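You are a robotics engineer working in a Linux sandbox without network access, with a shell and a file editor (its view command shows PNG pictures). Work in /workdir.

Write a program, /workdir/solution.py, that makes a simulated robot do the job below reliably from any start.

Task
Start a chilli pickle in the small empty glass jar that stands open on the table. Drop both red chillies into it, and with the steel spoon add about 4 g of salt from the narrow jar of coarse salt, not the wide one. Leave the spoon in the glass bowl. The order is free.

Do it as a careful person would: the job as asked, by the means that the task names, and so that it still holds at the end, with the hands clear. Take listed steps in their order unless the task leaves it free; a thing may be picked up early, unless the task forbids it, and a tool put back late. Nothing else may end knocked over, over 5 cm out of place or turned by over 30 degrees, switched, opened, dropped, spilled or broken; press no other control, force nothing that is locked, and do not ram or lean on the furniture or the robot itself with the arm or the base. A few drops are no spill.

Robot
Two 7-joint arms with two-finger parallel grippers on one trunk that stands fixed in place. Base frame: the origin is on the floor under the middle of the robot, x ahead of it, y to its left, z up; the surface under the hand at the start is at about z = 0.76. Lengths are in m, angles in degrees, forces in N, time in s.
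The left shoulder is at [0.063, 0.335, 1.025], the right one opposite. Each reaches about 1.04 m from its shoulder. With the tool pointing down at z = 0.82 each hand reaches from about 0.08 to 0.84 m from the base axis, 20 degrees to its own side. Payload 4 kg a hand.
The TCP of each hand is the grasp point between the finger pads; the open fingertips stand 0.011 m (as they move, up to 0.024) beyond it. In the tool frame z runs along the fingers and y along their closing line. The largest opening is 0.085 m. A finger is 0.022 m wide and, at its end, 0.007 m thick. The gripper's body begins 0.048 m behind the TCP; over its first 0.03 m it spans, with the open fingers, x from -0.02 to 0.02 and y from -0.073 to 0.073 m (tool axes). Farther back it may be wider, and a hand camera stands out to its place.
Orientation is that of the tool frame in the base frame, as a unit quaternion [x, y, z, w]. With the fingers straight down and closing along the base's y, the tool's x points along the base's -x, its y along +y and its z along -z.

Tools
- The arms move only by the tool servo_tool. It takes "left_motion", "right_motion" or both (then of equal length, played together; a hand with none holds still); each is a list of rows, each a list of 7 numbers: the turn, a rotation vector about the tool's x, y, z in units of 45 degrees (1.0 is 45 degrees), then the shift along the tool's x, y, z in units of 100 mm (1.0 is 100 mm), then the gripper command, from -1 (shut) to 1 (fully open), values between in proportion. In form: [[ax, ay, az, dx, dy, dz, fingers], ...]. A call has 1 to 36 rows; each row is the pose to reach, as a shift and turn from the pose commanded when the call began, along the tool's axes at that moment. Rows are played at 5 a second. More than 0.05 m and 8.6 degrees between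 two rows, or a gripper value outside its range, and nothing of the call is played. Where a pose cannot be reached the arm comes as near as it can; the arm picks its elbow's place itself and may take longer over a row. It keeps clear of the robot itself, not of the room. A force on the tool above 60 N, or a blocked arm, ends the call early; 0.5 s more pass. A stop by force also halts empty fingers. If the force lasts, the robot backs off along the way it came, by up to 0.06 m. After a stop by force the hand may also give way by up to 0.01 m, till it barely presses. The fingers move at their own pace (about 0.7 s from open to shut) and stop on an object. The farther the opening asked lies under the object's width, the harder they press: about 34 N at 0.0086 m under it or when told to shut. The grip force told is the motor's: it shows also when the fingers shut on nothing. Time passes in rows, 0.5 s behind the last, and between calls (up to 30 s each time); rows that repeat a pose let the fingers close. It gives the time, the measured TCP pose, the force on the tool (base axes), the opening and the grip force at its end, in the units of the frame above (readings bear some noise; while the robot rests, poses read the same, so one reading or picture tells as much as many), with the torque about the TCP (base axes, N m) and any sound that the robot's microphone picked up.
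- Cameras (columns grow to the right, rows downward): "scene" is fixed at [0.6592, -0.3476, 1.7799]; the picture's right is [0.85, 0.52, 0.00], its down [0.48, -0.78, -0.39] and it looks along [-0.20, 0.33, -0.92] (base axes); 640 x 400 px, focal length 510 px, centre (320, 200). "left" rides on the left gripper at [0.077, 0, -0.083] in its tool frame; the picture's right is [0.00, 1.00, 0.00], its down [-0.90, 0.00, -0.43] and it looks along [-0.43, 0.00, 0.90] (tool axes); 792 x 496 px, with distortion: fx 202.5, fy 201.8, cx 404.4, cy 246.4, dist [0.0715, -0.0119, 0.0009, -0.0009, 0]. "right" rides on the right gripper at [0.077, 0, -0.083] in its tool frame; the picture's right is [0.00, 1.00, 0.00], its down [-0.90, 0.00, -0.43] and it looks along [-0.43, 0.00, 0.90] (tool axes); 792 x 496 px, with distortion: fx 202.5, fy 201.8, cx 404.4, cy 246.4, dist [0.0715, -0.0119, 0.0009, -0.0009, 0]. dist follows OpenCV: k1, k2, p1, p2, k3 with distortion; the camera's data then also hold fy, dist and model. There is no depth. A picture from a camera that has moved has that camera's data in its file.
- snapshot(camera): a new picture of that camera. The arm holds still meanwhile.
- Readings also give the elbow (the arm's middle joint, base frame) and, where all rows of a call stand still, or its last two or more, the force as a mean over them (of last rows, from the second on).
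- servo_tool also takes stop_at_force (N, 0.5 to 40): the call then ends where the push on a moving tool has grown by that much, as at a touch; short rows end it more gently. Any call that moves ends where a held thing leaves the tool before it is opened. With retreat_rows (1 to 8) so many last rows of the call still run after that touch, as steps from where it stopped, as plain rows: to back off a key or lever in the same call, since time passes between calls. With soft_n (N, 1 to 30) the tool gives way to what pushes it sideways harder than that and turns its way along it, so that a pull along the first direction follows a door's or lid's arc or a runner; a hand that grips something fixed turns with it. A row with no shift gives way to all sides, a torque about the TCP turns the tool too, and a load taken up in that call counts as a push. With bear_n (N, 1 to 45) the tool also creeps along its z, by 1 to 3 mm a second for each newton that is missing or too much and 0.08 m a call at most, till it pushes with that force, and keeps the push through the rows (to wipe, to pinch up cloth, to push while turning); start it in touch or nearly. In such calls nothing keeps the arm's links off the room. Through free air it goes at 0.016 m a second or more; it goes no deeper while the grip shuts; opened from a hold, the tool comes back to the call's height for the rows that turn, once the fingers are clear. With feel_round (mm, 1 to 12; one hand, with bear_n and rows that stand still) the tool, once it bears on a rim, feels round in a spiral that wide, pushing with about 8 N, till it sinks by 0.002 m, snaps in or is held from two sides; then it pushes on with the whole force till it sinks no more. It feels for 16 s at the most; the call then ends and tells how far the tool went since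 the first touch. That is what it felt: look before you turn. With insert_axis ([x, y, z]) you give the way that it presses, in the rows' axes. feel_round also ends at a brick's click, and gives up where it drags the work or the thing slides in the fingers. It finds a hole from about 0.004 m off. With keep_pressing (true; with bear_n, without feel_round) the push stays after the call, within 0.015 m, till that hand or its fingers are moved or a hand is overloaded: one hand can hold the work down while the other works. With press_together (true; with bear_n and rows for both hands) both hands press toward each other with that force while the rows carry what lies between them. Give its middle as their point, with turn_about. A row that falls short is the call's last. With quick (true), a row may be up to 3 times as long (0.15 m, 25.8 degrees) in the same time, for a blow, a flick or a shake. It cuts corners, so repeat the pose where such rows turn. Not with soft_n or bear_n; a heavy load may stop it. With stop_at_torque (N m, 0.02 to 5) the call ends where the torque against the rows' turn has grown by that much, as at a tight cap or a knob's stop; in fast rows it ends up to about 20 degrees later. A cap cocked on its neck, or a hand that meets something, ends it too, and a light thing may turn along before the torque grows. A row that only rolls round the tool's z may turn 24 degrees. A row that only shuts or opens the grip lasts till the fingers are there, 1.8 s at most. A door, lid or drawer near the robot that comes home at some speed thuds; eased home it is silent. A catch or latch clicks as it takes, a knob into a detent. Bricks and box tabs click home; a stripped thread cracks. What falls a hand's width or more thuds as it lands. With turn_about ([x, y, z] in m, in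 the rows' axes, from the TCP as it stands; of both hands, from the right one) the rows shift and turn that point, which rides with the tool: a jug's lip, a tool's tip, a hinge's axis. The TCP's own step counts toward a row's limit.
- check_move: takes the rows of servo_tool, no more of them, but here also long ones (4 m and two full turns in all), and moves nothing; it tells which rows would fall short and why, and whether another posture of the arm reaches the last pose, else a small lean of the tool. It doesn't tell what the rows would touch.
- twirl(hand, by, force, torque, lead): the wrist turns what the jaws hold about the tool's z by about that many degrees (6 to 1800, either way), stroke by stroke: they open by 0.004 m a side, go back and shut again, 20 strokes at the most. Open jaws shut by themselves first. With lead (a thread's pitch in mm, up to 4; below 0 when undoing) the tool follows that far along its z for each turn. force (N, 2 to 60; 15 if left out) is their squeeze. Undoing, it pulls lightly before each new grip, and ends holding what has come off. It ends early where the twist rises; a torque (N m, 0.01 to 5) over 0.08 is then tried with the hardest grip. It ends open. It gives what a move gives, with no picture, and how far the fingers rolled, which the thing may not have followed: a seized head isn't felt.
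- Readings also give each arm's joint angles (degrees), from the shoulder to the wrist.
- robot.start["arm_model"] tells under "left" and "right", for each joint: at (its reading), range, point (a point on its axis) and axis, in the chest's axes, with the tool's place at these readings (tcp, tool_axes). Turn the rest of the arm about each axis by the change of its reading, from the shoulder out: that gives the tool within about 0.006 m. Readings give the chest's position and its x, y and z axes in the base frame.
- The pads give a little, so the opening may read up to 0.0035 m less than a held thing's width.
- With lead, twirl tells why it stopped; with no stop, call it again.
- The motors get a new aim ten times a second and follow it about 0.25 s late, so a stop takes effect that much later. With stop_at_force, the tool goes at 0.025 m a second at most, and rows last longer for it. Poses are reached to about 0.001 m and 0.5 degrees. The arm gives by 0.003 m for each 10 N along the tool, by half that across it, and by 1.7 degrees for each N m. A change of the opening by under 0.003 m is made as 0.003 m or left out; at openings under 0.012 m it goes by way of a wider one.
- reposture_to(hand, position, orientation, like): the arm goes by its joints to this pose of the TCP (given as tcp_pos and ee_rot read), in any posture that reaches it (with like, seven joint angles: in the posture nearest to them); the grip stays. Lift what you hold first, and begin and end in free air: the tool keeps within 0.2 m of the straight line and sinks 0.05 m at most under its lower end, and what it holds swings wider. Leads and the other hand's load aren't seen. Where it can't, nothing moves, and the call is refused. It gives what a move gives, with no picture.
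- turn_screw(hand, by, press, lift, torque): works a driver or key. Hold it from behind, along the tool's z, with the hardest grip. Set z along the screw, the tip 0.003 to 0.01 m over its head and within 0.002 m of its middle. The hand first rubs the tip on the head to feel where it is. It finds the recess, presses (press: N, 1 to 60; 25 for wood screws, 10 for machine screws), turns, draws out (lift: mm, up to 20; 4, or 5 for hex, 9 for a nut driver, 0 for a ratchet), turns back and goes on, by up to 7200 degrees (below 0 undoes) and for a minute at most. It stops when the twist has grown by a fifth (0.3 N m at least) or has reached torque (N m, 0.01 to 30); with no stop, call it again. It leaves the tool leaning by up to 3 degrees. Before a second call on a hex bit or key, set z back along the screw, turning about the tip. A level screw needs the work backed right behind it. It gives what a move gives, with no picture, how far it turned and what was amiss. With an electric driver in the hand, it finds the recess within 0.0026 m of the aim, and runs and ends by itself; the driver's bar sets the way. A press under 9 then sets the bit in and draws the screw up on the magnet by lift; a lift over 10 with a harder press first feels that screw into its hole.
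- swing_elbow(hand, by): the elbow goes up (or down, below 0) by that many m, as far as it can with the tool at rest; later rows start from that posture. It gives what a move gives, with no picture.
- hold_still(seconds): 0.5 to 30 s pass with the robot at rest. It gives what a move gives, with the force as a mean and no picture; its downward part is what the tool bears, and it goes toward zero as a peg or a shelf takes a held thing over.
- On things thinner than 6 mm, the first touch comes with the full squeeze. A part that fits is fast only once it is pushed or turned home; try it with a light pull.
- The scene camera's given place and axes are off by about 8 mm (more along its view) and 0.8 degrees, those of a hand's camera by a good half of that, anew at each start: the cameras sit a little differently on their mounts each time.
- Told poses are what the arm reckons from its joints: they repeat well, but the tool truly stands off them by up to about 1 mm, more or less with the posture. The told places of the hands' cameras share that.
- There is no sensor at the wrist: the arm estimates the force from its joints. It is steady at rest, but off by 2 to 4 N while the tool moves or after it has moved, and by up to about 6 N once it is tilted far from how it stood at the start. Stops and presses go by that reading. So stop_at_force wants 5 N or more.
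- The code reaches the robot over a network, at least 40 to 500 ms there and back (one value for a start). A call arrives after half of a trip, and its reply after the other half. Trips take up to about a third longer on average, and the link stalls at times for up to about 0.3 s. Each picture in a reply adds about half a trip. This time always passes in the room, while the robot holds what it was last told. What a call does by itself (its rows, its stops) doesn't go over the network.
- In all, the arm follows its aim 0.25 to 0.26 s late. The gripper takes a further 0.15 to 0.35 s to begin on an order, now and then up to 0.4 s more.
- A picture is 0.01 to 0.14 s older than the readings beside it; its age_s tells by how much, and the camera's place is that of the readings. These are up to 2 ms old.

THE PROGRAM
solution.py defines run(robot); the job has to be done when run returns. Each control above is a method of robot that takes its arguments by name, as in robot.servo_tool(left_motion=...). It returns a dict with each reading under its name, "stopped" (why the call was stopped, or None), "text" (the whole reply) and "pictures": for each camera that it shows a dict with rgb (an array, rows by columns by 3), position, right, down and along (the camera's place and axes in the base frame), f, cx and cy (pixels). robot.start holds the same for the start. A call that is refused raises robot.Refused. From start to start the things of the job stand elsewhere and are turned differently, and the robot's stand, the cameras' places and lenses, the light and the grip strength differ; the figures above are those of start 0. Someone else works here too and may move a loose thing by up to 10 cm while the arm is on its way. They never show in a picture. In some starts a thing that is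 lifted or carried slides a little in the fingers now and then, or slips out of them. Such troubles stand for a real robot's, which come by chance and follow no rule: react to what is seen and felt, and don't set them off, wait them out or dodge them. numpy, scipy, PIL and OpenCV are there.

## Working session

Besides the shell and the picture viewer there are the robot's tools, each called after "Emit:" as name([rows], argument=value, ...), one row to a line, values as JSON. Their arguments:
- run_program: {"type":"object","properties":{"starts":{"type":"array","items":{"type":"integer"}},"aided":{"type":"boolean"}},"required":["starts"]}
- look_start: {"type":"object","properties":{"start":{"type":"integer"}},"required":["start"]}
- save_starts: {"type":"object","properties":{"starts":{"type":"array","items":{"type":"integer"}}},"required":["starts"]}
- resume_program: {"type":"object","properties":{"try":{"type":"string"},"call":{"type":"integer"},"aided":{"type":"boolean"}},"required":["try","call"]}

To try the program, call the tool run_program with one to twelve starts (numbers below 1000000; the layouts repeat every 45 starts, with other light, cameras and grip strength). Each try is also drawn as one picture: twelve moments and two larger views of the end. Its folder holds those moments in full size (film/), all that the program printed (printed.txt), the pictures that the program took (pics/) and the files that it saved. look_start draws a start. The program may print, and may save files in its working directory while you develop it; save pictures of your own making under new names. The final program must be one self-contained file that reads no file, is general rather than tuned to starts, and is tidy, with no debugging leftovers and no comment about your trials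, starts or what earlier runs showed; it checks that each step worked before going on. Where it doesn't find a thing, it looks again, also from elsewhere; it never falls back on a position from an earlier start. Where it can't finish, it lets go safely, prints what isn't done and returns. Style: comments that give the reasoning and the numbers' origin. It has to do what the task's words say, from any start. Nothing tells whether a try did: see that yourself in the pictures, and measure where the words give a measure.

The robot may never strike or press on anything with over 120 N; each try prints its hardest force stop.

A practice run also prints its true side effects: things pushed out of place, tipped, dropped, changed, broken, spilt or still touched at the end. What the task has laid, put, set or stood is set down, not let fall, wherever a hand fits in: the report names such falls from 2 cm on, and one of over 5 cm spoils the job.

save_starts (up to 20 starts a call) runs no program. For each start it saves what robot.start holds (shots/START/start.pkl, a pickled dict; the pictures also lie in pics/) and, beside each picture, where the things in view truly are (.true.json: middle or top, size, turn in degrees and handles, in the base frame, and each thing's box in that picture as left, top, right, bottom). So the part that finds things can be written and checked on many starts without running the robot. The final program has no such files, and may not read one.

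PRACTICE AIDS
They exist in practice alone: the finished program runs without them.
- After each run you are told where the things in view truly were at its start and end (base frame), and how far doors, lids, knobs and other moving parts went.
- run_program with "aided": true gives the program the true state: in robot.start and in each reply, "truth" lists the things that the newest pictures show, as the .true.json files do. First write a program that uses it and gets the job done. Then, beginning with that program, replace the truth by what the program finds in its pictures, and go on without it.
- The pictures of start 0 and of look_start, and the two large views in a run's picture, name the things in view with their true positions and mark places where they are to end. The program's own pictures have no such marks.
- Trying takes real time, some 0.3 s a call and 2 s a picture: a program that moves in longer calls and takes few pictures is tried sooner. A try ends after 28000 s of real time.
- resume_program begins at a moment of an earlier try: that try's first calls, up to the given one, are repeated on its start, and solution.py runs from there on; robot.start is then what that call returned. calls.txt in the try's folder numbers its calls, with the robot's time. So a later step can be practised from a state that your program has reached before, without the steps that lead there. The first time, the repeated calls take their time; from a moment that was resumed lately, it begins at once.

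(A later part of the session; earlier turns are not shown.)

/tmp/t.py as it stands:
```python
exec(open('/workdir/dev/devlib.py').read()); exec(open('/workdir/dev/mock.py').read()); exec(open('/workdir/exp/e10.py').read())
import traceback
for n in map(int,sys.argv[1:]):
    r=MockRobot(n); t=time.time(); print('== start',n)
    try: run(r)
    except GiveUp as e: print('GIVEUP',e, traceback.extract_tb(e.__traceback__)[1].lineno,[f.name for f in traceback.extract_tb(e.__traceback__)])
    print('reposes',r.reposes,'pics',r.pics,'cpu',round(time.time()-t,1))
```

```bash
                           (depth - 0.002, 0.012, 0), (0.068, -0.004, -10), SHOW)

    def shed_keys(self, jar, roll):
        return self.in_jar(jar, (0.068, 0, -5), (0.068, 0, -5, -roll), (0.068, 0, -5), SHOW)

    def work_keys(self, jar):
        return self.in_jar(jar, SHOW) + self.scoop_keys(jar, 0.08) + self.shed_keys(jar, 60)

    def go_to_station(self):
        """The place where both arms move most freely, and that leaves the pickle jar clear."""
        stations = [self.station_at(*at) for at in itertools.product((0.54, 0.62, 0.70), (0.08, 0.16, 0.24), (-15, 0, 15))]
        target = self.places["empty jar"]
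        costs = np.array([50.0 * max(0, 0.2 - np.linalg.norm((jars[1][:3, 3] - target)[:2])) for jars in stations])
        for hand, options in (("left", [[self.holding("left", jar) for jar in jars] for jars in stations]),
                              ("right", [self.work_keys(jars[-1]) for jars in stations])):
            paths = [route([self.aim[hand]] + keys, 0.04, 12) for keys in options]
            postures = self.arms[hand].follow(np.tile(self.joints(hand), (len(paths), 1)), paths)
            costs += self.costs(hand, *postures, self.opening(hand), HANDS)
        DEBUG('   stations', np.sort(costs)[:6].round(1), stations[np.argmin(costs)][-1][:3, 3].round(2), round(azimuth_of(stations[np.argmin(costs)][0][:3, 0])))
        if costs.min() >= 100:
            raise GiveUp("the two hands have no place to work together")
        self.station = stations[np.argmin(costs)]
        self.go("left", *[self.holding("left", jar) for jar in self.station[:2]], swing=6)

    def bring_spoon(self):
        """The spoon waits where the jar's mouth will come. Returns whether it still lies well in the hand."""
        keys = self.work_keys(self.station[-1])
        if not self.can("right", keys):
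            self.go_best("right", [(0, [REST["right"]] + keys)])
        self.go("right", keys[0])
        self.raise_elbow("right")
        if not self.see_held_spoon():
            return False
        self.go("right", *self.in_jar(self.station[-1], SHOW))
        return True

    def weigh_by_eye(self, heaped):
        picture = self.picture("left")
        seen, fit = fit_held_spoon(picture, self.tool("right"), self.in_hand["right"], close=True)
        if fit > 0.22:
            self.hold("right", seen)
        grams = salt_on_spoon(picture, self.tool("right") @ self.in_hand["right"], heaped)
        DEBUG('   LOAD', heaped, round(grams, 2), self.now['time_s'])
        return grams

    def fill_spoon(self, least, most):
        """Scoops deeper while there is too little, and tips some back while there is too much. A spoon
        rolled by 42 degrees keeps about 3 g, at 54 next to nothing. Returns the grams on it."""
        jar, aim = self.station[-1], (least + most) / 2 if most < 2 else 0.85 * most
        self.move_jar(OVER_SPOON)
        load, roll = self.weigh_by_eye(False), 0
        for remaining in range(10)[::-1]:
            if load < least and remaining > 1:
                depth = float(np.clip(self.heap + (aim - load / 2) / GRAMS_PER_DEPTH, 0.061, 0.081))
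                keys = self.scoop_keys(jar, depth)
                way = route([self.aim["right"]] + keys[:2], 0.012, 6) + route(keys[1:5], 0.006, 5) + line(*keys[4:], 0.012)
                if not self.play("right", way):
                    self.feel("right", False)
                    self.go("right", *keys[3:], step=0.006, swing=5)
                before, load, roll = load, self.weigh_by_eye(True), 0
                self.heap = depth - (load - before / 2) / GRAMS_PER_DEPTH + 0.001 * (load < before + 0.1)
                DEBUG('   scooped', round(depth, 4), 'heap', round(self.heap, 4))
            elif load > most:
                roll = max(roll + 3, np.interp(aim, (0.4, 1.5, 3.0, 4.0), (51, 47, 42, 38))) if remaining else 70
                self.go("right", *self.shed_keys(jar, roll), step=0.017, swing=7.5)
                load = self.weigh_by_eye(False)
                DEBUG('   shed', roll)
            else:
                break
        self.feel("right", True)
        self.move_jar(DRAWN_BACK)
        return load

    # -- into the pickle jar

    def dump_options(self, rim):
        """The spoon comes level to the side of the mouth, then over it, tips its point down to the height
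        of the rim and rolls over. It keeps 12 mm from the glass, more than a grain, so none can jam there.
        Rows: the tip's place ahead of, left of and over the mouth's middle; dip; share of the roll."""
        found = []
        toward = azimuth_of(rim - self.arms["right"].shoulder)
        for more, steep, roll in itertools.product(range(-15, 76, 15), (48, 36), (-80, 80)):
            rise = 0.0004 * (48 - steep)
            rows = ((0, 0.055, 0.06, 3, 0), (0.006, 0, 0.026, 10, 0), (0.005, 0, 0.009, 25, 0), (0.005, 0, rise - 0.002, steep, 0),
                    (0.010, 0, rise, steep, 0.5), (0.012, 0, rise + 0.001, steep, 1), (0.008, 0, 0.035, steep, 1))
            level = axes(UP, heading(toward + more))
            keys = [spoon_at(rim + level @ place, toward + more, dip, share * roll) for *place, dip, share in rows]
            found.append((abs(more - 40) / 25 + (48 - steep) / 3, [self.holding("right", key) for key in keys]))
        return found

    def empty_spoon(self):
        index, picture = self.come_to("right", "empty jar", self.dump_options, closer=1, skip=("empty jar",),
                                      steady=True, step=0.025, swing=5)
        # Salt on the spoon makes it seem higher than it is, so only a sinking is believed.
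        before = self.in_hand["right"]
        self.see_held_spoon(picture)
        if carry(self.in_hand["right"], SPOON_TIP)[0] > carry(before, SPOON_TIP)[0] - 0.003:
            self.hold("right", before)
        keys = self.dump_options(self.places["empty jar"])[index][1]
        way = route([self.aim["right"]] + keys[2:-1], 0.008, 7) + [keys[-2]] + line(*keys[-2:], 0.02)
        self.feel("right", self.play("right", way))

    def top_views(self, rim):
        """Poses from which the right camera sees the jar's whole floor through its mouth, past the fingers."""
        toward = azimuth_of(rim - self.arms["right"].shoulder)
        mount = inverse(self.pictures[1].tool) @ self.pictures[1].place()
        found = []
        for more, (dip, roll), side, z in itertools.product(range(-30, 61, 15), ((33, 62), (42, 70)), (-1, 1), (1.0, 1.04, 1.09)):
            R = axes(heading(toward + more, dip), UP) @ turn([0, 0, 1], side * roll)
            eye = np.array([*rim[:2], z]) - 0.012 * heading(toward + more)
            found.append((abs(more - 20) / 30 + (z - 1) * 60, [pose(eye - R @ mount[:3, 3], R)]))
        return found

    def count_salt(self):
        """Grams in the pickle jar, or None where the camera cannot be brought over it. From more than
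        22 mm off its axis the neck hides part of the floor."""
        for _ in range(2):
            try:
                self.go_best("right", self.top_views(self.places["empty jar"]), steady=True)
            except GiveUp:
                return None
            TAG('count')
            picture = self.view("right")
            place, score = find_vessel([picture], "empty jar", self.places["empty jar"], 0.04)
            DEBUG('   top view', place.round(4), round(score, 2), TRUTH('empty jar'))
            if score < 0.35:
                self.find_again("empty jar", "right")
                continue
            self.note("empty jar", place)
            if np.linalg.norm((picture.eye - place)[:2]) < 0.022:
                return salt_in_jar(picture, place)
        return None

    def add_salt(self):
        """Salt can't be taken out again, and the amount on the spoon is known less well than that in the
        jar. So the first spoonful is a little short, and smaller ones make up for what is counted."""
        self.place("empty jar"), self.place("salt jar")
        for _ in range(9):
            missing = SALT_WANTED - self.salt
            if missing < 0.35:
                return
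            if not self.held["right"]:
                if self.held["left"]:
                    self.put_salt_jar_back()
                    self.rest("left")
                self.take_spoon()
                self.see_held_spoon()
            if not self.held["left"]:
                self.take_salt_jar()
            if not self.station and self.jar_sits_well():
                self.go_to_station()
            if not (self.station and self.jar_sits_well()):
                self.rest("right")
                self.put_salt_jar_back()
            elif not self.bring_spoon():
                self.rest("right")
                self.put_salt_jar_back()
                self.rest("left")
                self.lay_spoon_down()
            else:
                load = self.fill_spoon(0.6 * missing if missing > 2.5 else max(missing - 0.3, 0.15), 0.88 * missing + 0.35)
                self.empty_spoon()
                before, self.salt = self.salt, self.salt + load
                counted = self.count_salt()
                if counted is not None:
                    # Glare or a hidden corner can spoil a count, so it may only correct the estimate so far.
                    self.salt = float(np.clip(counted, before + 0.55 * load - 0.3, before + 1.45 * load + 0.3))
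                DEBUG('   SALT load %.2f counted %s total %.2f' % (load, counted, self.salt), self.now['time_s'])
        raise GiveUp("only about %.1f g are in the jar" % self.salt)

    def return_salt_jar(self):
        if self.held["left"] == "salt jar":
            if self.station:
                self.move_jar(DRAWN_BACK)
            self.rise("right")
            self.rest("right")
            self.put_salt_jar_back()
        self.rise("left")
        self.rest("left")

    def return_spoon(self):
        if self.held["right"] == "spoon":
            self.see_held_spoon()
            self.lay_spoon_down()
        if self.spoon is None:
            self.look_for_spoon()
EOF
cat > src/80_chillies.py <<'EOF'


# ---------------------------------------------------------------- the chillies

POD_BALLS = [(x, 0, 0, 0.008) for x in (-0.05, -0.035, -0.02, 0.02, 0.035, 0.05)]     # the stalk may be at either end
FINGERTIP = 0.024           # beyond the TCP, with the fingers nearly shut


def pinch(pod, side, pitch, lean):
    """The fingertips either side of a lying pod, their lowest corner 0.5 mm over the table. The tool
    stands upright with its x along the pod, or is pitched along it and leant across it to reach further."""
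    R = axes(-UP, side * pod[:3, 0]) @ turn([0, 1, 0], pitch) @ turn([1, 0, 0], lean)
    height = TABLE + 0.0005 - FINGERTIP * R[2, 2] + 0.011 * abs(R[2, 0]) + 0.012 * abs(R[2, 1])
    across = -0.008 * min(1, pitch / 20)
    along = (pod[2, 3] - height - across * R[2, 0]) / R[2, 2]
    return pose(pod[:3, 3] - R @ [across, 0, along], R)


def pinch_keys(grip):
    """From 0.11 m back the whole pod shows beyond the fingers."""
    return [back(grip, 0.11), back(grip, 0.022), grip, shifted(back(grip, 0.06), 0.07 * UP)]


class Job(Salter):
    def __init__(self, robot):
        super().__init__(robot)
        self.pods = []              # last known poses of the red chillies on the table
        self.pods_in = 0

    def look_around(self):
        self.survey()
        self.pods = find_chillies(self.pictures, Grid.around(*WORKTOP, 0.002))[:2]
        if "glass bowl" in self.places:
            self.see_spoon(self.pictures)

    def chillies_outside(self, pictures, grid):
        """A pod that is in the jar shows through the glass, so the jar is blanked out."""
        x, y, _ = self.place("empty jar")
        for picture in pictures:
            picture.cover = picture.cover + [(x, y, z, 0.046) for z in (0.78, 0.81, 0.84)]
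        return find_chillies(pictures, grid)

    def search_chillies(self):
        for hand in HANDS:
            self.rise(hand)
        pictures = []
        for views in (NEAR_VIEWS, VIEWS, MORE_VIEWS):
            pictures += [self.look_from(*view) for view in views]
            self.pods = self.chillies_outside(pictures, Grid.around(*WORKTOP, 0.002))[:2 - self.pods_in]
            if self.pods:
                return
        raise GiveUp("no further red chilli is to be seen")

    def drop_options(self, hand, rim, in_hand):
        """The hand lies nearly level, so that the pod hangs into the mouth. Its lower end, up to 58 mm from
        the fingers, leans back toward the hand and stays 9 mm inside the glass; the fingers keep 7 mm over it."""
        pitch = abs(dip_of(UP * in_hand[2, 0] + heading(0) * abs(in_hand[0, 0])))
        toward = azimuth_of(rim - self.arms[hand].shoulder)
        found = []
        for more, dip in itertools.product(range(-45, 46, 15), (-5, 5, 15, 25, 33)):
            if 5 <= dip + pitch <= 46:
                ahead = max(0, 0.058 * np.sin(np.radians(dip + pitch)) - 0.022)
                height = max(0.006, 0.019 + in_hand[0, 3] - (0.0315 + ahead) * np.tan(np.radians(dip)))
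                R = axes(heading(toward + more, dip), UP)
                drop = pose(rim + ahead * heading(toward + more) + height * UP - R @ in_hand[:3, 3], R)
                found.append((abs(more) / 30 + abs(dip + pitch - 25) / 5,
                              [shifted(drop, 0.075 * UP), drop, shifted(back(drop, 0.04), 0.08 * UP)]))
        return found

    def plan_pinch(self, pod):
        """The best hand for that pod, its ways of pinching it as (penalty, way), and whether it also reaches the jar."""
        self.room.open_up(pod[:3, 3], 0.14)
        plans = []
        for hand in HANDS:
            ways = list(itertools.product((1, -1), (0, 15, 28, 40), (0, -15, 15)))
            options = [(way[1] / 2 + abs(way[2]), pinch_keys(pinch(pod, *way))) for way in ways]
            ranked = self.rank(hand, options, 0.036, HANDS)
            if ranked:
                best = ways[ranked[0][1]]
                drops = self.rank(hand, self.drop_options(hand, self.place("empty jar"), inverse(pinch(pod, *best)) @ pod), 0.01,
                                  HANDS + ("empty jar",))
                plans.append((ranked[0][0] + (drops[0][0] if drops else 1000), hand,
                              [(penalty, way) for (penalty, _), way in zip(options, ways) if way[1] <= best[1]], bool(drops)))
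        DEBUG('   pinch plans', [(round(p[0], 1), p[1]) for p in plans])
        return min(plans, key=lambda plan: plan[0])[1:] if plans else None

    def pick_chilli(self, hand, ways):
        """Returns False where the first of the known pods turns out to lie elsewhere."""
        pod = self.pods.pop(0)
        other = HANDS[1 - HANDS.index(hand)]
        self.rise(hand)
        self.rest(other)
        index = self.go_best(hand, [(penalty, pinch_keys(pinch(pod, *way))) for penalty, way in ways], opening=0.036)
        TAG('pod')
        seen = self.chillies_outside([self.view(hand)], Grid.around(pod[:3, 3], 0.17, 0.001))
        seen = [p for p in seen if all(gap(p, known)[0] > 0.025 for known in self.pods)]
        DEBUG('   pod', pod[:3, 3].round(4), [p[:3, 3].round(4) for p in seen], ways[index], TRUTH('chilli'))
        if not seen:
            return False
        seen = min(seen, key=lambda p: gap(p, pod)[0])
        if seen[:3, 0] @ pod[:3, 0] < 0:
            seen = seen @ pose(rotation=turn(UP, 180))
        self.pods.insert(0, seen)
        if gap(seen, pod)[0] > 0.02 or gap(seen, pod)[1] > 20:
            return False
        _, near, grip, up = pinch_keys(pinch(seen, *ways[index][1]))
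        self.go(hand, near, step=0.025)
        self.move(hand, grip, step=0.005, stop_at_force=12)
        self.grasp(hand, "chilli", (0.003, 0.015), inverse(grip) @ seen, POD_BALLS)
        self.go(hand, up, step=0.02)
        return True

    def drop_chilli(self, hand):
        def options(rim):
            return self.drop_options(hand, rim, self.in_hand[hand])

        self.rise(hand)
        index, _ = self.come_to(hand, "empty jar", options, closer=1, skip=("empty jar",))
        _, drop, away = options(self.places["empty jar"])[index][1]
        self.go(hand, drop)
        self.release(hand, 0.028)
        self.pods.pop(0)
        self.go(hand, away, step=0.02)
        self.fingers(hand, 0.085)
        TAG('dropped')
        picture = self.view(hand)
        beside = [p for p in self.chillies_outside([picture], Grid.around(self.places["empty jar"], 0.17, 0.001))
                  if all(gap(p, known)[0] > 0.025 for known in self.pods)]
        DEBUG('   dropped', len(beside), TRUTH('chilli'))
        self.pods += beside[:1]
        self.pods_in += not beside

    def lay_chilli_down(self, hand):
        """On free cloth in the middle, where the other hand can take it."""
        self.rise(hand)
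        points = self.room.grid.points(TABLE + POD_RADIUS)
        free = self.room.cloth.copy()
        for x, y, radius, _ in [*self.room.glass.values(), *[(*pod[:2, 3], 0.05, 0) for pod in self.pods[1:]]]:
            free &= np.hypot(points[..., 0] - x, points[..., 1] - y) > radius
        room = np.minimum(ndimage.distance_transform_edt(free) * self.room.grid.step, 0.1)
        spot = self.room.grid.at(peak(room - 0.1 * np.hypot(points[..., 0] - 0.45, points[..., 1]))[0], TABLE + POD_RADIUS)
        pods = [pose(spot, axes(UP, heading(azimuth))) for azimuth in range(0, 360, 20)]
        options = [(0, pinch_keys(shifted(self.holding(hand, pod), 0.001 * UP))) for pod in pods]
        index = self.go_best(hand, options)
        _, near, down, up = options[index][1]
        self.go(hand, near, step=0.025)
        self.move(hand, down, step=0.005, stop_at_force=10)
        self.release(hand, 0.03)
        self.pods[0] = pods[index]
        self.go(hand, up, step=0.025)

    def add_chillies(self):
        out_of_reach = 0
        for _ in range(10):
            if self.pods_in == 2:
                return
            if not self.pods:
                self.search_chillies()
            plan = self.plan_pinch(self.pods[0][...])
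            if not plan:
                out_of_reach += 1
                if out_of_reach > len(self.pods):
                    raise GiveUp("%d lie out of reach" % len(self.pods))
                self.pods.append(self.pods.pop(0))
                continue
            hand, ways, reaches_jar = plan
            try:
                if self.pick_chilli(hand, ways):
                    self.drop_chilli(hand) if reaches_jar else self.lay_chilli_down(hand)
            except Slipped:
                # It has fallen about where the hand is now; the next look tells where.
                self.pods[0][:2, 3] = carry(self.tool(hand), (0, 0, FINGERTIP))[:2]
                raise
        raise GiveUp("only %d got into the jar" % self.pods_in)

    def let_go(self):
        """Whatever has gone wrong, nothing stays in the hands and they end clear of the things."""
        for hand in HANDS:
            if self.held[hand] == "chilli":
                self.lay_chilli_down(hand)
            self.rise(hand)
            self.rest(hand)
EOF
cat > src/90_run.py <<'EOF'


def run(robot):
    """The salt goes in first, while the jar's floor is bare and the grains on it can be counted."""
    job = Job(robot)
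    steps = (("look over the table", job.look_around), ("add the salt", job.add_salt),
             ("put the salt jar back", job.return_salt_jar), ("leave the spoon in the glass bowl", job.return_spoon),
             ("drop both red chillies in", job.add_chillies), ("clear the hands", job.let_go))
    for text, step in steps:
        try:
            job.insist(step)
        except (GiveUp, robot.Refused) as reason:
            print("Not done: %s (%s)." % (text, reason))
        DEBUG('STEP', text, job.now['time_s'])
    print("In the jar: about %.1f g of salt and %d red chillies." % (job.salt, job.pods_in))
EOF
python3 - <<'EOF'
s=open('/workdir/src/30_arms.py').read()
s=s.replace("""        self.glass = {}
""","""        self.cloth = self.heights == TABLE          # where bare cloth was seen
        self.glass = {}
""").replace("""TABLE), 0)

    def clear""","""TABLE), 0)
        self.cloth = self.heights == TABLE

    def clear""")
open('/workdir/src/30_arms.py','w').write(s)
s=open('/workdir/src/80_chillies.py').read().replace("self.pods[0][...]","self.pods[0]")
open('/workdir/src/80_chillies.py','w').write(s)
s=open('/workdir/dev/mock.py').read()
a=s.index("def _grasp")
s=s[:a]+'''    self.room.cloth=self.room.heights==TABLE
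    self.robot.pods=[pose([*t['centre'][:2],TABLE+POD_RADIUS],axes(UP,heading(t['yaw']+90))) for t in tfind(n,'chilli')[:2]]
    self.robot.salt=0
def _grasp(self,hand,name,widths,in_hand,balls):
    self.robot.block[hand]=sum(widths)/2; _g(self,hand,name,widths,in_hand,balls)
    if name=='chilli':
        P=self.robot.pods; P.pop(int(np.argmin([gap(p,self.tool(hand))[0] for p in P])))
def _release(self,hand,opening):
    T=self.tool(hand)@self.in_hand[hand]
    if self.held[hand]=='spoon': self.robot.spoon=T
    if self.held[hand]=='chilli' and T[2,3]<0.8: self.robot.pods.append(T)
    self.robot.block[hand]=0; _r(self,hand,opening)
_g,_r=Job.grasp,Job.release
Job.survey=_survey; Job.grasp=_grasp; Job.release=_release
Job.still_there=lambda s,n,h:s.view(h)
TAG=lambda t:None; TRUTH=lambda n:None
fit_held_spoon=lambda *a,**k:(None,0)
find_leaning_spoon=lambda p,b:(ROBOT.spoon,1)
find_chillies=lambda p,g:[x.copy() for x in ROBOT.pods if np.all((g.cell(x[:3,3])>0)&(g.cell(x[:3,3])<g.shape))]
find_vessel=lambda p,n,near,*a:(near,1)
fit_held_jar=lambda p,g:(g,1)
def salt_on_spoon(p,s,heaped): return (3.3 if ROBOT.salt==0 else 0.7) if heaped else 0
def salt_in_jar(p,r): ROBOT.salt+=3.3 if ROBOT.salt==0 else 0.7; return ROBOT.salt
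'''
open('/workdir/dev/mock.py','w').write(s)
s=open('/workdir/dev/t.py').read()
s=s.replace("r=MockRobot(n);","r=ROBOT=MockRobot(n);").replace("import traceback","import traceback\nif os.environ.get('Q'): DEBUG=lambda *a:print(*a) if a[0]=='STEP' and os.environ['Q']=='2' else None")
s=s.replace("print('reposes'","print('t',r.t.__round__(),'reposes'")
open('/workdir/dev/t.py','w').write(s)
EOF
touch exp/none.py; python3 dev/t.py exp/none.py 1 2>&1 | cut -c1-200
```

```text
== start 1
STEP look over the table 16.2
   grasp left spoon 0.0125 0.1 [0.0, 0.0, 0.0] 24.4
   elbow right [-0.052  0.055  0.018] [ 22.  48. -25. 133.  -8. -65.  21.] (np.float64(0.000315920961029457), np.float64(0.03669279200167168)) 45.9
   grasp right spoon 0.0125 0.0 [0.0, 0.0, 0.0] 49.7
   grasp left salt jar 0.07400000000000001 0.1 [0.0, 0.0, 0.0] 62.9
   camera in jar frame [-0.0463  0.      0.0351]
   stations [0.4 0.7 0.8 1.1 1.5 1.7] [0.7  0.1  1.03] 0
   camera in jar frame [-0.0463  0.      0.0351]
   elbow right [0.    0.069 0.016] [ -1.  62.   0.  60.  94. -88. -58.] (np.float64(0.00046280495949595283), np.float64(0.03591297936240455)) 76.0
   LOAD False 0 79.8
   LOAD True 3.3 85.5
   scooped 0.0721 heap 0.0655
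   top view [ 0.725 -0.021  0.878] 1 None
   top view [ 0.725 -0.021  0.878] 1 None
   SALT load 3.30 counted None total 3.30 102.5
   camera in jar frame [-0.0463  0.      0.0351]
   LOAD False 0 110.0
   LOAD True 3.3 115.5
   scooped 0.0668 heap 0.0602
   LOAD False 0 121.2
   shed 49.97090909090909
   LOAD True 3.3 126.7
   scooped 0.0616 heap 0.055
   LOAD False 0 132.4
   shed 49.97090909090909
   LOAD True 3.3 137.9
   scooped 0.061 heap 0.0544
   LOAD False 0 143.6
   shed 49.97090909090909
   LOAD True 3.3 149.1
   scooped 0.061 heap 0.0544
   LOAD False 0 154.8
   shed 49.97090909090909
   top view [ 0.725 -0.021  0.878] 1 None
   top view [ 0.725 -0.021  0.878] 1 None
   SALT load 0.00 counted None total 3.30 171.8
   camera in jar frame [-0.0463  0.      0.0351]
   LOAD False 0 179.3
   LOAD True 3.3 184.8
   scooped 0.061 heap 0.0544
   LOAD False 0 190.5
   shed 49.97090909090909
   LOAD True 3.3 196.0
   scooped 0.061 heap 0.0544
   LOAD False 0 201.7
   shed 49.97090909090909
   LOAD True 3.3 207.2
   scooped 0.061 heap 0.0544
   LOAD False 0 212.9
   shed 49.97090909090909
   LOAD True 3.3 218.4
   scooped 0.061 heap 0.0544
   LOAD False 0 224.1
   shed 49.97090909090909
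   elbow right [0.03  0.122 0.016] [ -7.  57.   9. 101.  81. -91. -23.] (np.float64(0.00045440381356611165), np.float64(0.03591297932181034)) 232.1
   top view [ 0.725 -0.021  0.878] 1 None
   top view [ 0.725 -0.021  0.878] 1 None
   SALT load 0.00 counted None total 3.30 244.1
   camera in jar frame [-0.0463  0.      0.0351]
   LOAD False 0 251.6
   LOAD True 3.3 257.1
   scooped 0.061 heap 0.0544
   LOAD False 0 262.8
   shed 49.97090909090909
   LOAD True 3.3 268.3
   scooped 0.061 heap 0.0544
   LOAD False 0 274.0
   shed 49.97090909090909
   LOAD True 3.3 279.5
   scooped 0.061 heap 0.0544
   LOAD False 0 285.2
   shed 49.97090909090909
   LOAD True 3.3 290.7
   scooped 0.061 heap 0.0544
   LOAD False 0 296.4
   shed 49.97090909090909
   top view [ 0.725 -0.021  0.878] 1 None
   top view [ 0.725 -0.021  0.878] 1 None
   SALT load 0.00 counted None total 3.30 313.4
   camera in jar frame [-0.0463  0.      0.0351]
   LOAD False 0 320.9
   LOAD True 3.3 326.4
   scooped 0.061 heap 0.0544
   LOAD False 0 332.1
   shed 49.97090909090909
   LOAD True 3.3 337.6
   scooped 0.061 heap 0.0544
   LOAD False 0 343.3
   shed 49.97090909090909
   LOAD True 3.3 348.8
   scooped 0.061 heap 0.0544
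   LOAD False 0 354.5
   shed 49.97090909090909
   LOAD True 3.3 360.0
   scooped 0.061 heap 0.0544
   LOAD False 0 365.7
   shed 49.97090909090909
   top view [ 0.725 -0.021  0.878] 1 None
   top view [ 0.725 -0.021  0.878] 1 None
   SALT load 0.00 counted None total 3.30 382.7
   camera in jar frame [-0.0463  0.      0.0351]
   LOAD False 0 390.2
   LOAD True 3.3 395.7
   scooped 0.061 heap 0.0544
   LOAD False 0 401.4
   shed 49.97090909090909
   LOAD True 3.3 406.9
   scooped 0.061 heap 0.0544
   LOAD False 0 412.6
   shed 49.97090909090909
   LOAD True 3.3 418.1
   scooped 0.061 heap 0.0544
   LOAD False 0 423.8
   shed 49.97090909090909
   LOAD True 3.3 429.3
   scooped 0.061 heap 0.0544
   LOAD False 0 435.0
   shed 49.97090909090909
   top view [ 0.725 -0.021  0.878] 1 None
   top view [ 0.725 -0.021  0.878] 1 None
   SALT load 0.00 counted None total 3.30 452.0
   camera in jar frame [-0.0463  0.      0.0351]
   elbow right [0.    0.074 0.018] [ -1.  62.   0.  60.  94. -88. -58.] (np.float64(0.00046280495949641893), np.float64(0.03591297934210744)) 458.7
   LOAD False 0 462.5
   LOAD True 3.3 468.0
   scooped 0.061 heap 0.0544
   LOAD False 0 473.7
   shed 49.97090909090909
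   LOAD True 3.3 479.2
   scooped 0.061 heap 0.0544
   LOAD False 0 484.9
   shed 49.97090909090909
   LOAD True 3.3 490.4
   scooped 0.061 heap 0.0544
   LOAD False 0 496.1
   shed 49.97090909090909
   LOAD True 3.3 501.6
   scooped 0.061 heap 0.0544
   LOAD False 0 507.3
   shed 49.97090909090909
   top view [ 0.725 -0.021  0.878] 1 None
   top view [ 0.725 -0.021  0.878] 1 None
   SALT load 0.00 counted None total 3.30 524.3
   camera in jar frame [-0.0463  0.      0.0351]
   LOAD False 0 531.8
   LOAD True 3.3 537.3
   scooped 0.061 heap 0.0544
   LOAD False 0 543.0
   shed 49.97090909090909
   LOAD True 3.3 548.5
   scooped 0.061 heap 0.0544
   LOAD False 0 554.2
   shed 49.97090909090909
   LOAD True 3.3 559.7
   scooped 0.061 heap 0.0544
   LOAD False 0 565.4
   shed 49.97090909090909
   LOAD True 3.3 570.9
   scooped 0.061 heap 0.0544
   LOAD False 0 576.6
   shed 49.97090909090909
   top view [ 0.725 -0.021  0.878] 1 None
   top view [ 0.725 -0.021  0.878] 1 None
   SALT load 0.00 counted None total 3.30 593.6
   camera in jar frame [-0.0463  0.      0.0351]
   LOAD False 0 601.1
   LOAD True 3.3 606.6
   scooped 0.061 heap 0.0544
   LOAD False 0 612.3
   shed 49.97090909090909
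   LOAD True 3.3 617.8
   scooped 0.061 heap 0.0544
   LOAD False 0 623.5
   shed 49.97090909090909
   LOAD True 3.3 629.0
   scooped 0.061 heap 0.0544
   LOAD False 0 634.7
   shed 49.97090909090909
   LOAD True 3.3 640.2
   scooped 0.061 heap 0.0544
   LOAD False 0 645.9
   shed 49.97090909090909
   elbow right [0.032 0.128 0.018] [ -7.  57.   9. 101.  81. -91. -23.] (np.float64(0.00045440381356665066), np.float64(0.035912979301513236)) 653.9
   top view [ 0.725 -0.021  0.878] 1 None
   top view [ 0.725 -0.021  0.878] 1 None
   SALT load 0.00 counted None total 3.30 665.9
Not done: add the salt (only about 3.3 g are in the jar).
STEP add the salt 665.9
   set down True None [-0.00046243 -0.00025892 -0.00282772] [0.0, 0.0, 0.0]
STEP put the salt jar back 691.4
STEP leave the spoon in the glass bowl 703.6
   pinch plans [(np.float64(0.0), 'left'), (np.float64(3.4), 'right')]
   pod [ 0.246  -0.189   0.7645] [array([ 0.246 , -0.189 ,  0.7645])] (0.0, (1, 0, 0)) None
   grasp left chilli 0.009 0.1 [0.0, 0.0, 0.0] 715.9
   dropped 0 None
   pinch plans [(np.float64(8.5), 'left'), (np.float64(1.4), 'right')]
   pod [ 0.318  -0.356   0.7645] [array([ 0.318 , -0.356 ,  0.7645])] (0.0, (-1, 0, 0)) None
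   grasp right chilli 0.009 0.0 [0.0, 0.0, 0.0] 745.6
   elbow right [ 0.035 -0.083  0.016] [ 26.  38.   3. 107.   3. -30.  -4.] (np.float64(0.00043494743895100503), np.float64(0.035912306811557056)) 757.7
   dropped 0 None
STEP drop both red chillies in 765.6
STEP clear the hands 769.4
In the jar: about 3.3 g of salt and 2 red chillies.
t 769 reposes 0 pics 152 cpu 9.2
```

```bash
cd /workdir && wc -l src/*.py dev/*.py && cat dev/build.sh && cat dev/t.py
```

```text
    95 src/10_geometry.py
   177 src/20_camera.py
   342 src/30_arms.py
   101 src/40_seeing.py
   114 src/45_spoon.py
    58 src/47_jar.py
    59 src/48_salt.py
   188 src/60_job.py
   453 src/70_salt.py
   182 src/80_chillies.py
    15 src/90_run.py
    95 dev/base.py
    16 dev/cam.py
    12 dev/crop.py
    22 dev/debug.py
    53 dev/devlib.py
    23 dev/exp1.py
    32 dev/kin.py
    49 dev/lib0.py
    67 dev/mock.py
    13 dev/mont.py
    15 dev/t.py
     7 dev/truth.py
  2188 total
#!/bin/bash
# build.sh [exp file] : solution.py = src/*.py + debug + experiment
cd /workdir; cat src/*.py dev/debug.py $1 > solution.py; python3 -m py_compile solution.py && wc -l solution.py
import sys
exec(open('/workdir/dev/devlib.py').read()); exec(open('/workdir/dev/mock.py').read()); exec(open(sys.argv[1]).read())
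import traceback
if os.environ.get('Q'): DEBUG=lambda *a:print(*a) if a[0]=='STEP' and os.environ['Q']=='2' else None
if os.environ.get('V'):
    _p=Hands.play
    def _play(self,hand,path,*a,**k):
        r=_p(self,hand,path,*a,**k); T=self.tool(hand)
        print('     play',hand,len(path),T[:3,3].round(2),round(azimuth_of(T[:3,2])),round(dip_of(T[:3,2])),np.degrees(self.joints(hand)).round().astype(int).tolist(),[f.name for f in traceback.extract_stack()][2:5]); return r
    Hands.play=_play
for n in map(int,sys.argv[2:]):
    r=ROBOT=MockRobot(n); t=time.time(); print('== start',n)
    try: run(r)
    except GiveUp as e: print('GIVEUP',e, traceback.extract_tb(e.__traceback__)[1].lineno,[f.name for f in traceback.extract_tb(e.__traceback__)])
    print('t',r.t.__round__(),'reposes',r.reposes,'pics',r.pics,'cpu',round(time.time()-t,1))
```

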